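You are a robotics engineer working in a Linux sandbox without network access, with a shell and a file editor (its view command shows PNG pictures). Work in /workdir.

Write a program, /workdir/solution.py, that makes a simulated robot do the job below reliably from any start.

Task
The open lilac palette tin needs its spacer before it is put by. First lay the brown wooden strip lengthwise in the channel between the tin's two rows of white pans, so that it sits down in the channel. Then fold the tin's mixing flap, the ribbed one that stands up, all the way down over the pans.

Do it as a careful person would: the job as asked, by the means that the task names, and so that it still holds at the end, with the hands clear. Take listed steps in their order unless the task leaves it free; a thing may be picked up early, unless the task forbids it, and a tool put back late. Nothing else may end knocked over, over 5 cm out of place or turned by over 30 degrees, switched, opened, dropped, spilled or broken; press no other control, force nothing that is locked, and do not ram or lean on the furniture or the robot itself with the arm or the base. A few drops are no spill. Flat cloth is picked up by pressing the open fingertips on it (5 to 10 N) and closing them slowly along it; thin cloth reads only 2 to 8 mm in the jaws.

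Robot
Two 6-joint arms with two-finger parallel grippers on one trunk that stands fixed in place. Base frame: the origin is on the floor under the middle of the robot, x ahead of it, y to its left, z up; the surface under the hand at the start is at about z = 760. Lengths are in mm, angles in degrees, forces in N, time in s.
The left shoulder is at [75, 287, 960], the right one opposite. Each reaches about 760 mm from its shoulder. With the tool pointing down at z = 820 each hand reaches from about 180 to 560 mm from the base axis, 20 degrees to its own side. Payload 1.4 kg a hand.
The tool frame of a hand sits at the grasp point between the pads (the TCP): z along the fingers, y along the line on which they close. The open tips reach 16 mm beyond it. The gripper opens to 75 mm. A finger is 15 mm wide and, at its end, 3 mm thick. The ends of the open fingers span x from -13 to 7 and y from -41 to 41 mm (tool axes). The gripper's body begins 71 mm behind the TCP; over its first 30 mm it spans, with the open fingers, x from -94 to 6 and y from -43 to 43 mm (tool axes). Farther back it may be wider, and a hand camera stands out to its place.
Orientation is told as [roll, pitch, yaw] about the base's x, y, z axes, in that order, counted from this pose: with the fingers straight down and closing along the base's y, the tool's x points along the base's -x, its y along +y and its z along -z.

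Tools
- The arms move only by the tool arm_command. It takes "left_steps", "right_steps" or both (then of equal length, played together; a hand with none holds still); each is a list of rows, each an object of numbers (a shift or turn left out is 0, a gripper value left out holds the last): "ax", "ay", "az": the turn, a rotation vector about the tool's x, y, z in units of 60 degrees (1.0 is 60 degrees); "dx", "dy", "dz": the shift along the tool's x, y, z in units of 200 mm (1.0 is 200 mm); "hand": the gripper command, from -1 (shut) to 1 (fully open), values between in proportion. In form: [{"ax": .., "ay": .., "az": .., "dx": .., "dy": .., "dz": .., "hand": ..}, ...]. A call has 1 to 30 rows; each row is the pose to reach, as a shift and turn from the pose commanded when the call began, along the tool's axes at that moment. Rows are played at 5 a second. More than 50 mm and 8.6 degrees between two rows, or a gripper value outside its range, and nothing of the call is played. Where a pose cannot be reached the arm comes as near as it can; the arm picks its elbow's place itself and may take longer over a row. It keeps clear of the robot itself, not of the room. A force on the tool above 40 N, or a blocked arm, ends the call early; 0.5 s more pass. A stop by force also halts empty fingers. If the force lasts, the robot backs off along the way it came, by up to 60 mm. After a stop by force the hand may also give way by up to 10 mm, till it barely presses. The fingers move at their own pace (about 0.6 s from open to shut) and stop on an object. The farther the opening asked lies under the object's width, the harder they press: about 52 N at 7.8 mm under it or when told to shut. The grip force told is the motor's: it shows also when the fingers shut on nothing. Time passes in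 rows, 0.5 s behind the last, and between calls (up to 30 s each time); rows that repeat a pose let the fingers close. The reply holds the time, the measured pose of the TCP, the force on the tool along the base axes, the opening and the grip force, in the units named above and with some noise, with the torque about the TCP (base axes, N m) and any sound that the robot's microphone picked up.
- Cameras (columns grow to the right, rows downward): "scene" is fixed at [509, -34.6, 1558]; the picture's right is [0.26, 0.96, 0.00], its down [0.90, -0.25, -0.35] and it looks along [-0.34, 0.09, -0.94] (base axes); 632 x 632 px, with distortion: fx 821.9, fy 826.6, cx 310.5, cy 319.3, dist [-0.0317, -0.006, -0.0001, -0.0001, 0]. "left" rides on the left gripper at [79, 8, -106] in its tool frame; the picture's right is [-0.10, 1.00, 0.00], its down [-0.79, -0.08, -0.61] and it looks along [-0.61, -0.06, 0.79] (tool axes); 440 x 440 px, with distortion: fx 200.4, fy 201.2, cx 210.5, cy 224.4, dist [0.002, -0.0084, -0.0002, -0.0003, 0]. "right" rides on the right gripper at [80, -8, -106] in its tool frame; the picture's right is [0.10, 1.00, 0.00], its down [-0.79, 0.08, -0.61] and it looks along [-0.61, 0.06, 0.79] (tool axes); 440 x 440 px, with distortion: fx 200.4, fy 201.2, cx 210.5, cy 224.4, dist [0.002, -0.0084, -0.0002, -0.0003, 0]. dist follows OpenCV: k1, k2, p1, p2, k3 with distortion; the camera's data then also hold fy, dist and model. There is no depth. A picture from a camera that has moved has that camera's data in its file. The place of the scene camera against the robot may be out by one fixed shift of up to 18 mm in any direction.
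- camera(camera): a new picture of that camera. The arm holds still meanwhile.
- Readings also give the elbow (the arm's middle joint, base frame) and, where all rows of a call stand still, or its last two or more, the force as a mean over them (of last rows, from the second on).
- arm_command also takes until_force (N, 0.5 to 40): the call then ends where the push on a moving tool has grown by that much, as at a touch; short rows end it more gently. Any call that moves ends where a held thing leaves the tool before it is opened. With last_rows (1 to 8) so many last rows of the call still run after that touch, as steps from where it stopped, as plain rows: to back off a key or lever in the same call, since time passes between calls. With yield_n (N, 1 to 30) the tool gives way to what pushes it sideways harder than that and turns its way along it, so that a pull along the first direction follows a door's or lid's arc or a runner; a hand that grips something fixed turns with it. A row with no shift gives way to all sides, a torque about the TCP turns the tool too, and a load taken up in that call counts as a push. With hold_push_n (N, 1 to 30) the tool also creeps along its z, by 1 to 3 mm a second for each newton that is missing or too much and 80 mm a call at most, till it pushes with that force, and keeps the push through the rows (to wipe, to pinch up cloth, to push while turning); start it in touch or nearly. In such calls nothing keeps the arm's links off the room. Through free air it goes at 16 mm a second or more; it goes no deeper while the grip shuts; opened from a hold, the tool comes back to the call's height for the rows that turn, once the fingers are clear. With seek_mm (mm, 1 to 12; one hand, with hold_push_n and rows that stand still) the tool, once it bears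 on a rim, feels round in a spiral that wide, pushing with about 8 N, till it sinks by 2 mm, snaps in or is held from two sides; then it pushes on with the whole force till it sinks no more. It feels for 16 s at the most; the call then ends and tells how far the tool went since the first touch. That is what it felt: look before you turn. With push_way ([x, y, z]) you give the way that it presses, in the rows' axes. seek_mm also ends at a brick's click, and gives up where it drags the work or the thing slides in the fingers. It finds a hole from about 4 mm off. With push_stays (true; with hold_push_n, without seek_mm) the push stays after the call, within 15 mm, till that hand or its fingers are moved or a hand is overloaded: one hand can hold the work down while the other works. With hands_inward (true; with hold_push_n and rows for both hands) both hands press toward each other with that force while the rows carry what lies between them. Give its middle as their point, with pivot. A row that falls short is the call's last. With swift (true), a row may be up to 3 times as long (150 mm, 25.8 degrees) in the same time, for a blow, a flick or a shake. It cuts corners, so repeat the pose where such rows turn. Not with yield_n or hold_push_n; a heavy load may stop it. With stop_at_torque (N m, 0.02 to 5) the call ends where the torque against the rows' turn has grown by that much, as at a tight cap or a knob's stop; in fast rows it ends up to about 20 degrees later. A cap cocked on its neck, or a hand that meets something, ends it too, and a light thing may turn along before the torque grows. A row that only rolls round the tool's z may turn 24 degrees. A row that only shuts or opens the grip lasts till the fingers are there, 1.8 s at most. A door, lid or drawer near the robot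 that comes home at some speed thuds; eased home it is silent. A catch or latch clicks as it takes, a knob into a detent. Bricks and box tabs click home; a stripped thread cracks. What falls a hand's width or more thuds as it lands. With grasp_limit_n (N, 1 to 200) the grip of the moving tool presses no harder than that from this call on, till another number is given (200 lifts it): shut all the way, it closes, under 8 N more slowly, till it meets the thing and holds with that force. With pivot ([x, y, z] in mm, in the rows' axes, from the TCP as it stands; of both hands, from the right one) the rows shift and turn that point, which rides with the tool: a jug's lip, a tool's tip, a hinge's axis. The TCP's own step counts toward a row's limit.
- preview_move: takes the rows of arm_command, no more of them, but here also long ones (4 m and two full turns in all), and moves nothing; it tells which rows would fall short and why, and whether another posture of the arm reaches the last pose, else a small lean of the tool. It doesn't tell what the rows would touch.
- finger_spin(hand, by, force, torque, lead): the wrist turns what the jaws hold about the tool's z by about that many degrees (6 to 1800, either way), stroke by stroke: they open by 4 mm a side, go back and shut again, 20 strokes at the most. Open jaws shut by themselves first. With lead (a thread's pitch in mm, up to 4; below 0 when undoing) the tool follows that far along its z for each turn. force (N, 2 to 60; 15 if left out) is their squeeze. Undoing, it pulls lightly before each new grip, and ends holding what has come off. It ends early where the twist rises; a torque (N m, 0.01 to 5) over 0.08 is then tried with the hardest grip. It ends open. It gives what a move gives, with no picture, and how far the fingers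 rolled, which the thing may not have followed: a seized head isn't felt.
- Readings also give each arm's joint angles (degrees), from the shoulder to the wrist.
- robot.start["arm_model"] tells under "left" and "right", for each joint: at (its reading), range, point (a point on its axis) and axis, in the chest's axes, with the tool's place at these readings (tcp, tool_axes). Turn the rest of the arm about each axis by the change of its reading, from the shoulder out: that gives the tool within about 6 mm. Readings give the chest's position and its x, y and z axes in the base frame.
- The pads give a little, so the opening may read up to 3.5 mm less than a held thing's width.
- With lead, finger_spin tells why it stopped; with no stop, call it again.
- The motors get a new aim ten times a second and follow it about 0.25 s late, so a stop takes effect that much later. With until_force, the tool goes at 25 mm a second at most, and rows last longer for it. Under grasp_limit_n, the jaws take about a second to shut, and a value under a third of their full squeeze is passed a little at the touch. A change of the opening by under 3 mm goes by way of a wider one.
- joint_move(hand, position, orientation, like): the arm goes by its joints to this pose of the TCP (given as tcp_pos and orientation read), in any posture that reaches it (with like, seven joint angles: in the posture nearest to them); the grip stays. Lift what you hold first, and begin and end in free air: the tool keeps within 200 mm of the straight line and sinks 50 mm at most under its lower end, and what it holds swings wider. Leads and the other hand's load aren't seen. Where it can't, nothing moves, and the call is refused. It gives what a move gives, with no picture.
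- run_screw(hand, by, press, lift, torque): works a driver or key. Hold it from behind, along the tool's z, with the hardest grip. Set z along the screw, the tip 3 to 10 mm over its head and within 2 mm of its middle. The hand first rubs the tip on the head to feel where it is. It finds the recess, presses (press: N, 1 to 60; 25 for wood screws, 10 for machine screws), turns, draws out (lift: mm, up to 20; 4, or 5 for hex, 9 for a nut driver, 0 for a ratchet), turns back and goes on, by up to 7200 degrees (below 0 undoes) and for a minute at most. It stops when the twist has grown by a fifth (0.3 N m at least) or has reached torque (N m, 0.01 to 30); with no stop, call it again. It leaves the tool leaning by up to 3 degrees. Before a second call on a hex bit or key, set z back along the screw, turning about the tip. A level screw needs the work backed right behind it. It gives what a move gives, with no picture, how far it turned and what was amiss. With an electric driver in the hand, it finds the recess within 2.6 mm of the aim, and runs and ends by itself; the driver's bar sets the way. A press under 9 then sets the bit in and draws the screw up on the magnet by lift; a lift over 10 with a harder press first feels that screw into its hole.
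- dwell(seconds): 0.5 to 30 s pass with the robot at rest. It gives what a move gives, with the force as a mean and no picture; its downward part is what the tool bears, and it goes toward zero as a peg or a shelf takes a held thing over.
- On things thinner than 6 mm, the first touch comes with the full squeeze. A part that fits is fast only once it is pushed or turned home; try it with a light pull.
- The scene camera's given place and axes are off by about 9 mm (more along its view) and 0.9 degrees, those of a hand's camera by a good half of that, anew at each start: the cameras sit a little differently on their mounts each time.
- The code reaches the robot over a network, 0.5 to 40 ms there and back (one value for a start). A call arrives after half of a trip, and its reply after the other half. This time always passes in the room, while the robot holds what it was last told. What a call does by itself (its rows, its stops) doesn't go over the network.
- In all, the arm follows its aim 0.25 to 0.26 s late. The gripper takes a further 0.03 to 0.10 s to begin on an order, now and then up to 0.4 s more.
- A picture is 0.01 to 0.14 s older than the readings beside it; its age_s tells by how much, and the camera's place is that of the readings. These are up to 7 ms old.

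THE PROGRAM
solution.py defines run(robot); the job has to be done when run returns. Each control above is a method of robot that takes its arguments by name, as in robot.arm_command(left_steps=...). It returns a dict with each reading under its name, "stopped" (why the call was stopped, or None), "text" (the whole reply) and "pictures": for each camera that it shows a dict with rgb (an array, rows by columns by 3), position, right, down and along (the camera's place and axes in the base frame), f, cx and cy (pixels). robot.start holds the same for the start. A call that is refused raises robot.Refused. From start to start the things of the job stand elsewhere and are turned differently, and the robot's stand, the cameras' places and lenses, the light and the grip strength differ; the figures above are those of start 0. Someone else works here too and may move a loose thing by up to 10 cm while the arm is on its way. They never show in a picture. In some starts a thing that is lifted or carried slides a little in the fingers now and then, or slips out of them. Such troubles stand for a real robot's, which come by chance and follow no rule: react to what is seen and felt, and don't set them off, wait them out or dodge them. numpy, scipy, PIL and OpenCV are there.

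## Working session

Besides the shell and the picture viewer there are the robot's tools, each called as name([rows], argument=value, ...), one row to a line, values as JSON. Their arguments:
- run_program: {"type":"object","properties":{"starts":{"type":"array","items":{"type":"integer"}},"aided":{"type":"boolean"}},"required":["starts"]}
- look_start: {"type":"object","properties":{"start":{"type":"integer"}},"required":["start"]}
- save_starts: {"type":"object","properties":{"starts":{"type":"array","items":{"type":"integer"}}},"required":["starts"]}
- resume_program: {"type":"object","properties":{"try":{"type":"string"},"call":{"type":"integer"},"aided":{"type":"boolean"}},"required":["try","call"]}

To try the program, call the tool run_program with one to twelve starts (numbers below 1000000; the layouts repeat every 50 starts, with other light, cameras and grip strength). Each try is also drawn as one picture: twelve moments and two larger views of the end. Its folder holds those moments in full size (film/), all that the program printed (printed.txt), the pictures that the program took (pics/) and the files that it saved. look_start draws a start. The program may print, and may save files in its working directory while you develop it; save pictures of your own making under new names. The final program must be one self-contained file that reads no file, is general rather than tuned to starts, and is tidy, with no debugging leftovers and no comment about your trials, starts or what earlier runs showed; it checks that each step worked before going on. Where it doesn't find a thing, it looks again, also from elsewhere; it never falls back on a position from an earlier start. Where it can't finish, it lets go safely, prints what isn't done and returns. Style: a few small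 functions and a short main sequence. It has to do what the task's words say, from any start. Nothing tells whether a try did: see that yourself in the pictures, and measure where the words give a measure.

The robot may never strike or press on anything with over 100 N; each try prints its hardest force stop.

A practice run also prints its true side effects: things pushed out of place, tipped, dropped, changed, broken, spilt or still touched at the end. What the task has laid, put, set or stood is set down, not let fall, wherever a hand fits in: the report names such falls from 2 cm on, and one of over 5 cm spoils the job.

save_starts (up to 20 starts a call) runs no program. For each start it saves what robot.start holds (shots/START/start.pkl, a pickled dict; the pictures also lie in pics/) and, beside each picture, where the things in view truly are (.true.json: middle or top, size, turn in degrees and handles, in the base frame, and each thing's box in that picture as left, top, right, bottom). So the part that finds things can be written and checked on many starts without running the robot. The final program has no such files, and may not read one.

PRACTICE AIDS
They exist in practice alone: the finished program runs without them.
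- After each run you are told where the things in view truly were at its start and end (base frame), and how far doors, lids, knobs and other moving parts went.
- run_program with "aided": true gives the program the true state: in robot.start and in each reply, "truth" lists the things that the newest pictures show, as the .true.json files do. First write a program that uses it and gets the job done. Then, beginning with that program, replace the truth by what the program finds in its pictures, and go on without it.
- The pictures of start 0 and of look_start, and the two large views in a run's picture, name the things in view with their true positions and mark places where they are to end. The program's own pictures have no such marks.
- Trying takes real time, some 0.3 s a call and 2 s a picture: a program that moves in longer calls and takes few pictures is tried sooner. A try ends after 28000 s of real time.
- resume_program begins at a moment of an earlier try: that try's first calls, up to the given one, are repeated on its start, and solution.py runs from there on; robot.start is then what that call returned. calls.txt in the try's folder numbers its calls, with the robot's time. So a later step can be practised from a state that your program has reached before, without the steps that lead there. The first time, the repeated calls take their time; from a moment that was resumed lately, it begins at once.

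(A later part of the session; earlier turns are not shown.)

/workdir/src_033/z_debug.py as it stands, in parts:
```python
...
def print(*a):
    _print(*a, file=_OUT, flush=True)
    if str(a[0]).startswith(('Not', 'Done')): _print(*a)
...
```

```bash
cd /workdir && cat fin/d_job.py
```

```text
# ---------------------------------------------------------------- getting about

class Stuck(Exception):
    """The job cannot be taken further."""


def rise(hand, z=TRAVEL_Z):
    """Lift the fingertips straight up to this height."""
    goal = hand.pose
    for slack in (4, 7, 7):
        if hand.tips[2] < z - slack:
            goal = shifted(goal, (0, 0, z - hand.tips[2]))
            hand.move(goal, step=20)


def park(hand):
    """Lift the hand over everything on the table and bring it to its own side."""
    side = 1 if hand.side == 'left' else -1
    rest = tool_pose((300, 370 * side, TABLE_Z + 175), 180 - 30 * side, 10)
    if gap(hand.pose, rest)[0] > 25:
        rise(hand)
        hand.move(rest)


def flap_pose(angle):
    """The flap in the tin frame: x from its hinge to its edge, z out of its ribbed side."""
    return frame(HINGE, (0, -angle, 0))


def flap_gap(poses, tin, opening, stance=None):
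    """How near the hand, its camera and a strip held in this stance come to the flap along this path."""
    parts = hand_parts(opening) + [corners((7, 105), (-32, 32), (-85, -135))]
    if stance is not None:
        parts.append(placed(np.linalg.inv(stance), STRIP_CORNERS))
    cloud = np.concatenate([np.linspace(a, b, 7) for part in parts for a, b in itertools.combinations(part, 2)])
    middle = tin @ flap_pose(FLAP_OPEN) @ frame((FLAP_LENGTH / 2, 0, 0))
    outside = [np.abs(placed(between(middle, pose), cloud)) - (FLAP_LENGTH / 2, 62, 2)
               for pose in [poses[0]] + straight(poses, 10, 4)]
    return np.linalg.norm(np.maximum(outside, 0), axis=-1).min()


def off_tin(point, tin):
    """The level way from the tin's outline out to a point; zero for a point over the tin."""
    local = placed(np.linalg.inv(tin), point)[:2]
    return tin[:3, :2] @ (local - np.clip(local, *TIN_EXTENT))


def route(hand, start, goal, tin):
    """The shortest low path that carries the strip round the flap from one tool pose to another."""
    spots = [placed(tin, (x, y, CARRY_Z - tin[2, 3])) for x, y in ((-135, 175), (-125, 20), (-115, -150), (0, -150))]
    poses = [start, goal] + [shifted(end, spot - placed(end, FINGERTIP)) for spot in spots for end in (start, goal)]
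    joints = [hand.joints_for(pose) for pose in [hand.reachable(at_height(start, TRAVEL_Z))] + poses[1:]]
    costs = np.full((len(poses),) * 2, np.inf)
    hemmed_in = flap_gap([start], tin, 15, hand.stance) < 20
    for i, j in itertools.combinations(range(len(poses)), 2):
        leg = [poses[i], poses[j]]
        if (joints[i] is not None and joints[j] is not None and abs(joints[i][6] - joints[j][6]) < 160
                and not any(map(hand.near_trunk, straight(leg, 30, 10)[1:]))
                and flap_gap(leg, tin, 15, hand.stance) > (2 if hemmed_in and i == 0 else 20)):
            costs[i, j] = sum(gap(*leg)) + 10
    lengths, before = dijkstra(costs, directed=False, indices=0, return_predecessors=True)
    if np.isinf(lengths[1]):
        return None
    chain = [1]
    while before[chain[0]] > 0:
        chain.insert(0, before[chain[0]])
    return [poses[i] for i in chain]


# ---------------------------------------------------------------- finding things

def scene_view(robot):
    return View(robot.camera(camera='scene')['pictures']['scene'])


def lookouts(robot, hands):
    """Views of the table: the scene camera's first, then the hands' from several places."""
    for hand in hands:
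        park(hand)
    yield scene_view(robot)
    for x, y, heading in ((400, 60, -130), (400, 200, -160), (330, -20, -100), (430, 330, 180)):
        for hand, side in zip(hands, (1, -1)):
            hand.move(tool_pose((x, y * side, TABLE_Z + 160), -heading * side))
            view = hand.look()
            park(hand)
            yield view


def tin_in(view):
    """The tin's rough pose in this view, or None."""
    tin, share = fit_tin(view, spot_tin(view, range(-40, 41, 8)), rough=True)
    return at_height(upright(tin), TABLE_Z + TIN_HEIGHT) if share > 0.4 else None


def look_down(hand, tin):
    rise(hand)
    hand.move(tin @ tool_pose((-25, -55, 97), -90), opening=75)
    return hand.look()


def survey_tin(hand, tin):
    """Look at the tin from above; its pose as this hand sees it, or None if it is not near there."""
    view = look_down(hand, tin)
    tin, share = fit_tin(view, spot_tin(view, yaw_of(tin) + np.arange(-12, 13, 4)), rough=True)
    return upright(hand.level_by(tin)) if share > 0.6 else None


def find_tin(robot, hands):
    """The tin's pose for the right hand, and its rough pose as it was first seen."""
    for view in lookouts(robot, hands):
        rough = tin_in(view)
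        if rough is not None:
            tin = survey_tin(hands[1], rough)
            if tin is not None:
                return tin, rough
            park(hands[1])
    raise Stuck('the tin was not found')


def tin_moved(robot, rough):
    """Whether the scene camera sees the tin away from where it was."""
    now = tin_in(scene_view(robot))
    return now is not None and gap(now, rough)[0] > 12


def strip_in(view):
    """The strip's pose in this view, lying flat or on edge, or None."""
    for guess in spot_strip(view)[:3]:
        for roll in (0, 90):
            strip, share = fit_strip([view], guess @ frame(turn=(roll, 0, 0)))
            if share > 0.55:
                return strip
    return None


def find_strip(robot, hands):
    """The strip's rough pose on the table, from the first view that shows it."""
    for view in lookouts(robot, hands):
        strip = strip_in(view)
        if strip is not None:
            return at_height(upright(strip), TABLE_Z + STRIP[2] / 2)
    raise Stuck('the strip was not found')


def covered(view, colour, tin, xs):
    """The share of these lines along the tin's pans that shows the colour."""
    points = placed(tin, corners(xs, np.arange(-45, 46, 3), [2]))
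    return sample(colour.astype(float), view.pixels(points)).mean()


# ---------------------------------------------------------------- choosing how to take the strip

def press_pose(strip, z, turn, roll):
    """The pose of shut fingers that come down on the strip's middle, turned and rolled aside."""
    up = z - strip[2, 3]
    aside = roll / 8 - np.tan(np.radians(roll)) * max(up - 20, 0)
    return upright(strip) @ frame(turn=(0, 0, turn)) @ frame((0, aside, up), (roll, 0, 0)) @ tool_pose((0, 0, 0), 0)


def carry_goal(hand, tin):
    """The left hand takes the strip to the front of the flap, the right hand to the channel's end."""
    x, y, yaw = (-130, 20, 90) if hand.side == 'left' else (0, -142, -90)
    return hand.astride(tin @ frame((x, y, 0), (0, 0, yaw)), CARRY_Z)


def both_ways(strip):
    return [strip, strip @ frame(turn=(0, 0, 180))]


def choose_grip(hands, strip, tin, failed=(), grips=GRIPS):
    """A hand that can take the strip and carry it on, and the strip's pose turned to suit it; or None.

    The hand is left with the stance of the chosen grip.
    """
    beside = [np.linalg.norm(off_tin(placed(strip, (0, y, 0)), tin)) for y in (-20, 0, 20)]
    if beside[1] > 0 and min(beside) < 6:
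        return None
    for side, offset, lean in grips:
        hand = hands[side == 'right']
        hand.stance = tool_pose((offset, 0, 0), 0, lean)
        goal = carry_goal(hand, tin)
        for end in sorted(both_ways(strip), key=lambda end: gap(hand.astride(end, CARRY_Z), goal)[1]):
            column = [hand.astride(end, z) for z in (TRAVEL_Z, strip[2, 3])]
            if (not any(hand is other and max(gap(end, place)) < 15 for other, place in failed)
                    and hand.reaches(*column)
                    and flap_gap(column, tin, 30, hand.stance) > (14 if beside[1] > 0 else 2)
                    and route(hand, hand.astride(end, CARRY_Z), goal, tin)):
                return hand, end
    return None


def open_ways(hands, strip, tin, tried):
    """The slides that take the strip clear of the tin to where it can be gripped, best first."""
    room = lambda way: min(np.linalg.norm(off_tin(point + way, tin))
                           for point in placed(strip, corners(range(-54, 55, 18), [0], [0])))
    ways = [length * frame(turn=(0, 0, yaw))[:3, 0] for length in (60, 100, 140) for yaw in range(0, 360, 30)]
    for way in sorted(ways, key=lambda way: np.linalg.norm(way) - 2 * min(room(way), 80)):
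        if any(gap(strip, place)[0] < 20 and way @ old > 0.8 * np.linalg.norm(way) * np.linalg.norm(old)
               for place, old in tried):
            continue
        if (min(room(way * share) for share in (0.2, 0.4, 0.7, 1)) > min(room(0), 25) - 1
                and all(choose_grip(hands, shifted(strip, way * share), tin, (), GRIPS[:2]) for share in (0.8, 1))):
            yield way


def choose_drag(hands, strip, tin, tried):
    """How to slide the strip into the open: the hand, its turn and roll over the strip, and the way."""
    best, choice = 0, None
    for way in itertools.islice(open_ways(hands, strip, tin, tried), 6):
        for hand, turn, roll in itertools.product(hands, (0, 180, 90, -90), (0, -15, 15, -30, 30)):
            path = [press_pose(strip, z, turn, roll) for z in (TRAVEL_Z, strip[2, 3] + 20, strip[2, 3] + 5)]
            path.append(shifted(path[-1], way))
            if hand.reaches(*path):
                merit = min(flap_gap(path, tin, 3), 20) - abs(roll) / 10
                if merit > best:
                    best, choice = merit, (hand, turn, roll, way)
        if best > 12:
            break
    if choice is None:
        raise Stuck('no hand can get at the strip')
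    return choice


# ---------------------------------------------------------------- moving the strip

def approach(hand, strip, pose_over, opening, heights):
    """Bring the fingers down over the strip by sight; its exact pose, or None if it is not there."""
    hand.move(pose_over(strip, TRAVEL_Z), opening=opening)
    hand.move(pose_over(strip, TABLE_Z + 60))
    seen = strip_in(hand.look())
    if seen is None:
        return None
    seen = max(both_ways(seen), key=lambda end: end[:3, 0] @ strip[:3, 0])
    if np.any(np.greater(gap(upright(seen), strip), (45, 15))):
        return None
    for above in heights:
        if not hand.settle(pose_over(seen, seen[2, 3] + above)):
            return None
        seen, share = fit_strip([hand.look()], seen)
        if share < 0.55:
            return None
    return unrolled(seen)


def drag(strip, hand, turn, roll, way):
    """Press the fingertips on the strip and slide it along this way."""
    pose_over = lambda seen, z: press_pose(seen, z, turn, roll)
    strip = approach(hand, strip, pose_over, 3, (34, 20))
    if strip is not None:
        hand.glide(pose_over(strip, strip[2, 3] + 8))
        if hand.touch_down(32):
            hand.move(shifted(hand.sagged(hand.aim), way * (1 + 12 / np.linalg.norm(way))), step=5)
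    rise(hand)


def close_on(hand, strip, height):
    """Shut the fingers with their tips at this height; True if they hold the strip and nothing more."""
    for _ in range(3):
        hand.settle(hand.astride(strip, height), within=0.9)
        if hand.tips[2] < height + 4:
            hand.grip(0)
            if not hand.holding:
                break
            if hand.opening > STRIP[1] + 0.5:
                height += 2
            elif hand.tips[2] < height + 2.5:
                return True
            hand.grip(34)
        hand.aim = blend(hand.aim, hand.told, 0.5)
    return False


def pick(hand, strip):
    """Grip the strip by its upper half and lift it; its pose in the tool frame, or None."""
    strip = approach(hand, strip, hand.astride, 34, (22, 7))
    if strip is None:
        return None
    hand.move(hand.astride(strip, strip[2, 3] - 4))
    hand.touch_down(24)
    bottom = strip[2, 3] - STRIP[2] / 2
    if -1.5 < hand.tips[2] - bottom < 4.5:
        hand.felt_over_seen = hand.tips[2] - bottom
    if not close_on(hand, strip, bottom + hand.felt_over_seen + STRIP[2] - GRIP_DEPTH):
        return None
    held = between(hand.pose, strip)
    rise(hand, hand.tips[2] + 30)
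    strip, share = fit_strip([hand.look()], hand.pose @ held, (5, 10, 1, 2, 3, 5))
    return between(hand.pose, strip) if hand.holding and hand.opening > 12 and share > 0.55 else None


def carry(hand, tin):
    """Take the held strip low over the table to this hand's goal; False if it does not get there."""
    rise(hand, CARRY_Z)
    path = route(hand, hand.pose, carry_goal(hand, tin), tin)
    return path is not None and all(hand.holding and hand.move(pose) for pose in path) and hand.holding


def let_go(hand):
    """Set down what the hand holds, open it and lift it clear."""
    if hand.holding:
        hand.touch_down(60)
    if hand.shut:
        ease = max(hand.told[2, 3] - hand.aim[2, 3] - 6, 0)
        hand.move(shifted(hand.sagged(hand.aim), (0, 0, ease)))
        hand.grip(hand.opening + 8)
    rise(hand)


# ---------------------------------------------------------------- laying the strip

def sight(hand, tin, held):
    """The tin's pose and the held strip's pose in the tool frame from one picture, or None."""
    view = hand.look()
    strip, strip_share = fit_strip([view], hand.pose @ held, (5, 2, 0.3, 0.5, 2, 1))
    view.hide(placed(strip, STRIP_CORNERS))
    tin, tin_share = fit_tin(view, tin, rough=False)
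    if strip_share < 0.5 or tin_share < 0.6 or not hand.holding:
        return None
    return tin, between(hand.pose, strip)


def channel_pose(tin, held, x, z, roll, dip):
    """The tool's pose with the strip's underside at x and z, its lid-side edge and near end lowered."""
    underside = tin @ frame((x, CHANNEL_AIM, z), (0, 0, -90)) @ frame(turn=(0, dip, 0)) @ frame(turn=(-roll, 0, 0))
    return underside @ frame((0, 0, STRIP[2] / 2)) @ np.linalg.inv(held)


def ends_of(hand, tin, held):
    """The ends of the held strip's underside in the tin frame, the near one first."""
    return placed(between(tin, hand.pose @ held), STRIP_ENDS)


def near_end_in(hand, seen, depth):
    """Whether the held strip's near end was seen this deep in the channel."""
    return seen is not None and ends_of(hand, *seen)[0, 2] < -depth


def line_up(hand, seen, x, roll):
    """Hold the strip tilted just over the channel; what the last picture showed, or None."""
    for _ in range(4):
        hand.settle(channel_pose(*seen, x, 15, roll, 8))
        seen = sight(hand, *seen)
        if seen is None:
            break
        ends = ends_of(hand, *seen)
        if np.abs(ends[:, 0] - x).max() < 1 and abs(ends[:, 1].mean() - CHANNEL_AIM) < 2.5:
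            break
    return seen


def dip_corner(hand, seen, x, roll):
    """Let the strip's lowest corner down between the walls; what the last picture showed, or None."""
    for _ in range(3):
        hand.glide(channel_pose(*seen, x, 1.5, roll, 8))
        seen = sight(hand, *seen)
        if seen is None:
            break
        across, _, height = ends_of(hand, *seen)[0]
        if height < (0 if across < -0.6 else -4.5):
            break
        hand.aim = hand.told
    return seen


def slide_in(hand, seen, roll):
    """Slide the dipped corner against the lid-side wall, where the near end sinks in."""
    hand.glide(channel_pose(*seen, 4, -6, roll / 2, 6))
    return sight(hand, *seen)


def insert(hand, tin, held):
    """Lay the held strip in the channel, near end first, and open the fingers; False if it does not go in."""
    hand.move(hand.astride(tin @ frame(turn=(0, 0, -90)), max(CARRY_Z, tin[2, 3] + 24)))
    roll = next((r for r in range(12, 0, -1) if hand.reaches(channel_pose(tin, held, 0, 15, r, 8))), 0)
    seen = sight(hand, tin, held)
    for x in (-2.3, -3.2, -1.5, -2.3):
        seen = seen and line_up(hand, seen, x, roll)
        seen = seen and dip_corner(hand, seen, x, roll)
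        seen = seen and slide_in(hand, seen, roll)
        if near_end_in(hand, seen, 5):
            hand.glide(channel_pose(*seen, 0.5, -8.5, 0, 0.5))
            seen = sight(hand, *seen)
            if near_end_in(hand, seen, 4.5):
                hand.grip(19)
                return True
        if seen is None:
            break
        hand.glide(shifted(hand.pose, (0, 0, 12)))
    return False


def bring(hand, tin, held):
    """Take the strip one stage on: to the other hand, onto its broad side, or into the channel (True)."""
    if not carry(hand, tin) or hand.side == 'left':
        return False
    if hand.opening < 12:
        tips = frame(hand.tips)
        hand.move(tips @ frame(turn=-46 * tin[:3, 1]) @ np.linalg.inv(tips) @ hand.pose)
    elif held is not None:
        if insert(hand, tin, held):
            return True
        if hand.holding:
            carry(hand, tin)
    return False


def fetch(robot, hands, tin, rough, failed, dragged):
    """Look for the strip and make one move with it, not one that has failed; True if that laid it."""
    strip = tin @ between(rough, find_strip(robot, hands))
    if not off_tin(strip[:3, 3], tin).any():
        strip = shifted(strip, (0, 0, TIN_HEIGHT))
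    grip = choose_grip(hands, strip, tin, failed)
    if grip is None:
        slide = choose_drag(hands, strip, tin, dragged)
        dragged.append((strip, slide[-1]))
        drag(strip, *slide)
        return False
    hand, held = grip[0], pick(*grip)
    if not hand.holding:
        failed.append(grip)
    laid = hand.holding and not tin_moved(robot, rough) and bring(hand, tin, held)
    let_go(hand)
    return laid


# ---------------------------------------------------------------- checking the strip

def over_channel(tin, z, x=0):
    return tin @ tool_pose((x, -GRIP_OFFSET, z), -90)


def close_up(hand, tin):
    """The tin's pose from close by, or None."""
    tin, share = fit_tin(hand.look(), tin, rough=False)
    return upright(tin) if share > 0.66 else None


def hover(hand, tin, opening, heights):
    """Bring the fingers down over the channel by sight; the tin's pose from there, or None."""
    hand.move(over_channel(tin, 60), opening=opening)
    for z in heights:
        hand.settle(over_channel(tin, z))
        tin = close_up(hand, tin)
        if tin is None:
            break
    return tin


def pull_out(hand, tin):
    """Shut the fingers just above the pans and take out a strip that stands proud; False if it does not."""
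    tin = hover(hand, tin, 34, (24, 12))
    caught = tin is not None and close_on(hand, tin @ frame(turn=(0, 0, -90)), tin[2, 3] + 4.5)
    if caught:
        bring(hand, tin, None)
    let_go(hand)
    return caught


def press_home(hand, tin):
    """Press on the strip; the tin's pose at the height felt if the strip is level with the pans, else None."""
    tin = hover(hand, tin, 5, (24,))
    if tin is not None:
        hand.settle(over_channel(tin, 14, -2.5))
        hand.touch_down(32)
        tin = close_up(hand, tin)
    if tin is None:
        return None
    aside, _, proud = placed(np.linalg.inv(tin), hand.tips)
    return at_height(tin, hand.tips[2]) if abs(aside) < 10 and 0.5 < proud < FLUSH else None


def lay_strip(robot, hands):
    """Get the strip seated in the channel; returns the tin's pose at the height where it was felt."""
    hand, laid, failed, dragged = hands[1], False, [], []
    for _ in range(15):
        tin, rough = find_tin(robot, hands)
        view = hand.look()
        if covered(view, view.wood, tin, [0]) < 0.7:
            laid = fetch(robot, hands, tin, rough, failed, dragged)
        elif laid:
            felt, laid = press_home(hand, tin), False
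            if felt is not None:
                return felt
        else:
            laid = not pull_out(hand, tin)
    raise Stuck('the strip would not go into the channel')


# ---------------------------------------------------------------- the flap

def fold_flap(hand, tin):
    """Push the flap over from behind, press it home and check that it lies on the pans."""
    behind = lambda angle, radius=50: tin @ tool_pose(placed(flap_pose(angle), (radius, -20, 7)), -90)
    for start in (120, 150, 120):
        outside = behind(start, 76)
        rise(hand)
        hand.move(shifted(outside, (0, 0, TRAVEL_Z - placed(outside, FINGERTIP)[2])), opening=5)
        hand.move(outside, behind(start))
        hand.move(*[behind(angle) for angle in range(start, 0, -15)], step=5)
        hand.move(shifted(behind(0), (0, 0, -7)), step=1.5)
        hand.touch_down(24)
        height = placed(np.linalg.inv(tin), hand.tips)[2]
        view = look_down(hand, tin)
        hidden = covered(view, view.wood, tin, [0]) < 0.1 and covered(view, view.lilac, tin, [-18, 0, 18]) > 0.35
        if hidden and 0 < height < FLAP_DOWN:
            return
        seen = survey_tin(hand, tin)
        tin = tin if seen is None else at_height(seen, tin[2, 3])
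    raise Stuck('the flap would not go all the way down')


# ---------------------------------------------------------------- the job

def run(robot):
    hands = Hand(robot, 'left'), Hand(robot, 'right')
    undone = 'the strip is not laid and the flap is not folded'
    try:
        tin = lay_strip(robot, hands)
        undone = 'the strip is laid, but the flap is not folded'
        fold_flap(hands[1], tin)
        print('Done: the strip lies in the channel and the flap is down.')
    except (Stuck, robot.Refused) as reason:
        print(f'Not done: {undone} ({reason}).')
    for hand in hands:
        let_go(hand)
        park(hand)
```

```bash
cd /workdir && cat > /tmp/m35.py <<'E'
import glob,cv2,numpy as np,re
rows=[]
tiles=[]
for s in range(40,50):
    d=f'runs/035_start{s}'
    r=sorted(glob.glob(d+'/pics/*_right.png'))
    # the look before the press (strip in channel) and the last look (flap down)
    a=cv2.imread(r[-4]); b=cv2.imread(r[-1])
    t=np.hstack([cv2.resize(x[60:400,60:400],(300,300)) for x in (a,b)])
    cv2.putText(t,str(s),(5,22),0,0.8,(0,255,255),2)
    tiles.append(t)
    calls=[l.split() for l in open(d+'/calls.txt')]
    print(s,len(calls),len(r))
cv2.imwrite('/tmp/m35.png',np.vstack([np.hstack(tiles[i:i+2]) for i in range(0,10,2)]))
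d='runs/035_start42/pics/'
n=['084','087','090','092','097','101','104','106','111','115','122','124']
t=[cv2.resize(cv2.imread(d+f'{k}_right.png')[60:380,60:380],(320,320)) for k in n]
for k,x in zip(n,t): cv2.putText(x,k,(5,22),0,0.8,(0,255,255),2)
cv2.imwrite('/tmp/m42.png',np.vstack([np.hstack(t[i:i+4]) for i in range(0,12,4)]))
E
python /tmp/m35.py; for s in 40 41 43 44 45 46 47 48 49; do echo "== $s"; awk '{printf "%s", (substr($4,1,3)=="cam"?"C":substr($4,1,1))}' runs/035_start$s/calls.txt; echo; done; awk '{printf "%s", (substr($4,1,3)=="cam"?"C":substr($4,1,1))}' runs/035_start42/calls.txt
```

```text
40 117 19
41 121 21
42 139 32
43 75 18
44 112 19
45 77 18
46 111 19
47 112 20
48 73 17
49 75 17
== 40
aaCaCCaCaaCaCaCaaaaaaaaCCaaaaaaaaaaaaaaaaaaaaCaCCaCaaCaCaCaaaaaaaaaCCaaaaCaCaCaCaCaaaaCaCCaaCaaaaaaaCaaaaaaaaaaaaCaaa
== 41
aaCaCCaCaaCaCaCaaaaaaaaCCaaaaaaaaaaaaaaaaaaaaCaCCaCaaCaCaCaaaaaaaaaaCCaaaCaaaCaCaaCaCaCaCaaaaCaCCaaCaaaaaaaCaaaaaaaaaaaCa
== 43
aaCaCCaCaaCaCaCaaaaaaaaaaCCaaaaCaCaCaCaCaCaaaaCaCCaaCaaaaaaaCaaaaaaaaaaaCaa
== 44
aaCaCCaCaaCaCaCaaaaaaaaaCCaaaaaaaaaaaaaaaaaCaCCaCaaCaCaCaaaaaaaCCaaaaaCaCaCaCaCaaaCaCCaaCaaaaaaaCaaaaaaaaaaaCaaa
== 45
aaCaCCaCaaCaCaCaaaaaaaaaCCaaaaCaaaCaCaCaCaCaaaaCaCCaaCaaaaaaaCaaaaaaaaaaaaCaa
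== 46
aaCaCCaCaaCaCaCaaaaaaaCCaaaaaaaaaaaaaaaaaaaCaCCaCaaCaCaCaaaaaaaCCaaaaCaCaCaCaCaaaaCaCCaaCaaaaaaaCaaaaaaaaaaaaCa
== 47
aaCaCCaCaaCaCaCaaaaaaaCCaaaaaaaaaaaaaaaaaaCaCCaCaaCaCaCaaaaaaaCCaaaCaCaCaCaCaCaaaaCaCCaaCaaaaaaaCaaaaaaaaaaaaaCa
== 48
aaCaCCaCaaCaCaCaaaaaaaaaaaCCaaaCaCaCaCaCaaaaCaCCaaCaaaaaaaCaaaaaaaaaaaaCa
== 49
aaCaCCaCaaCaCaCaaaaaaaaaaCCaaaCaaCaCaCaCaaaaCaCCaaCaaaaaaaCaaaaaaaaaaaaCaaa
aaCaCCaCaaCaCaCaaaaaaaCCaaaaaaaaaaaaaaaaaCaCCaCaaCaCaCaaaaaaaCCaaaaCaCaCaCaCaCaCaaCaCaCaCaCaaCaCaCaCaCaCaaaaCaCCaaaCaaaaaaaaCaaaaaaaaaaaaCa
```

View /tmp/m35.png

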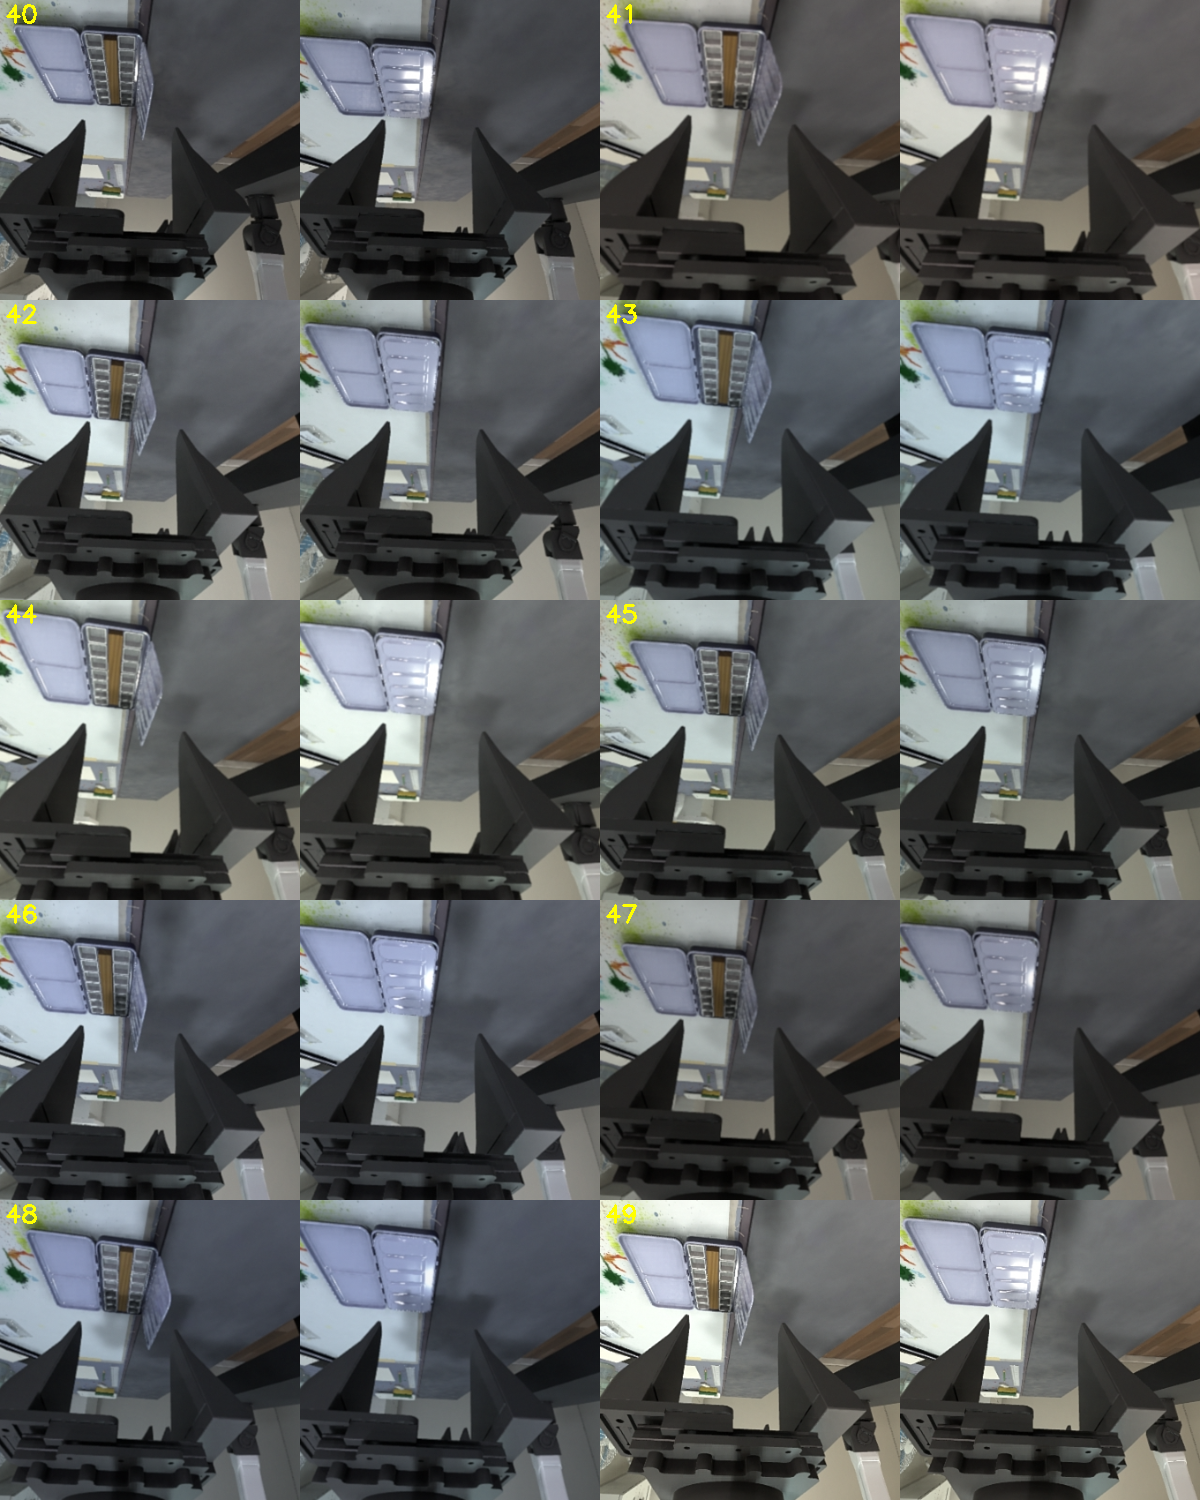

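View /tmp/m42.png

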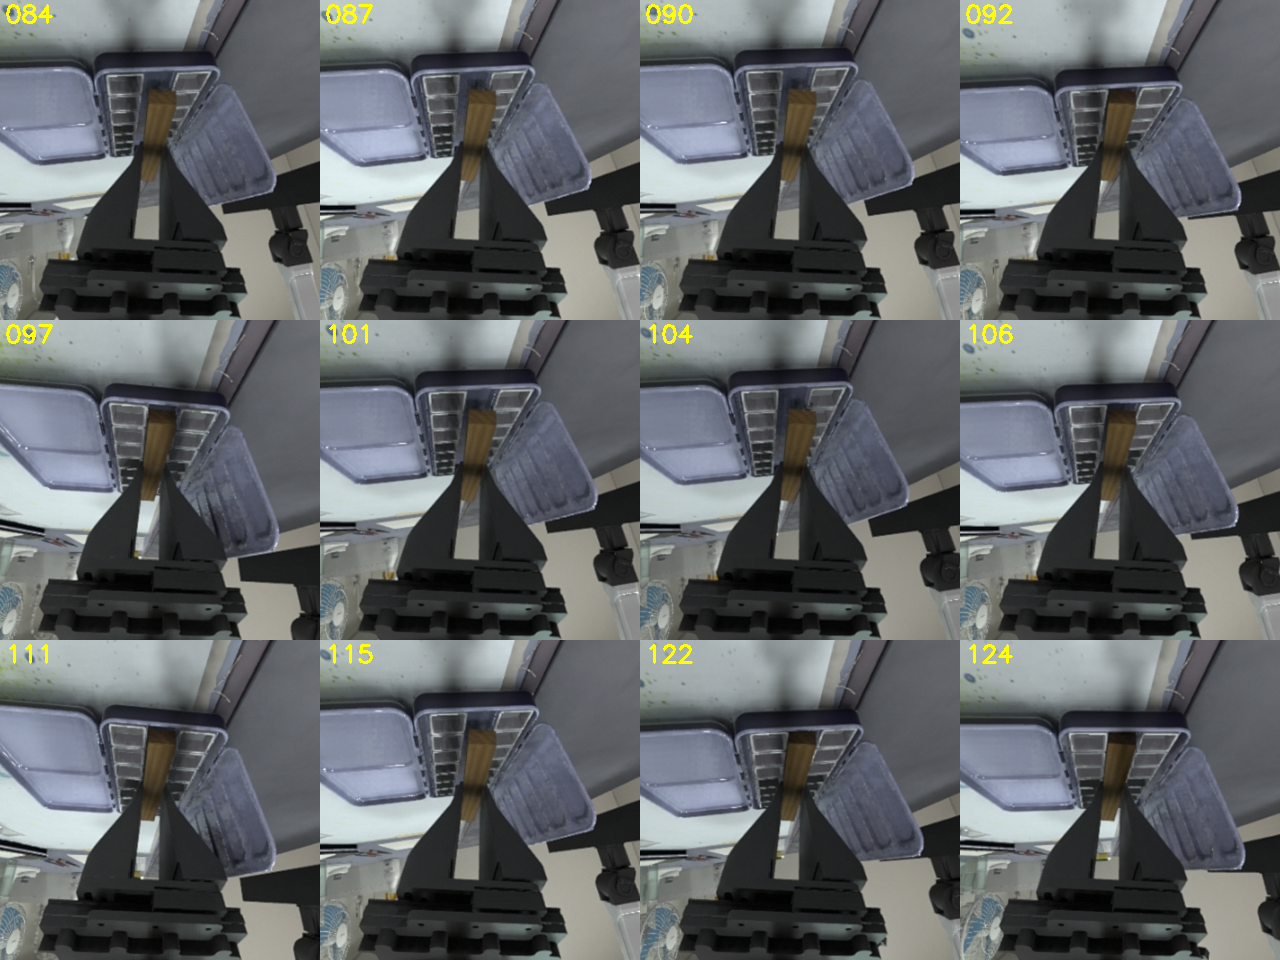

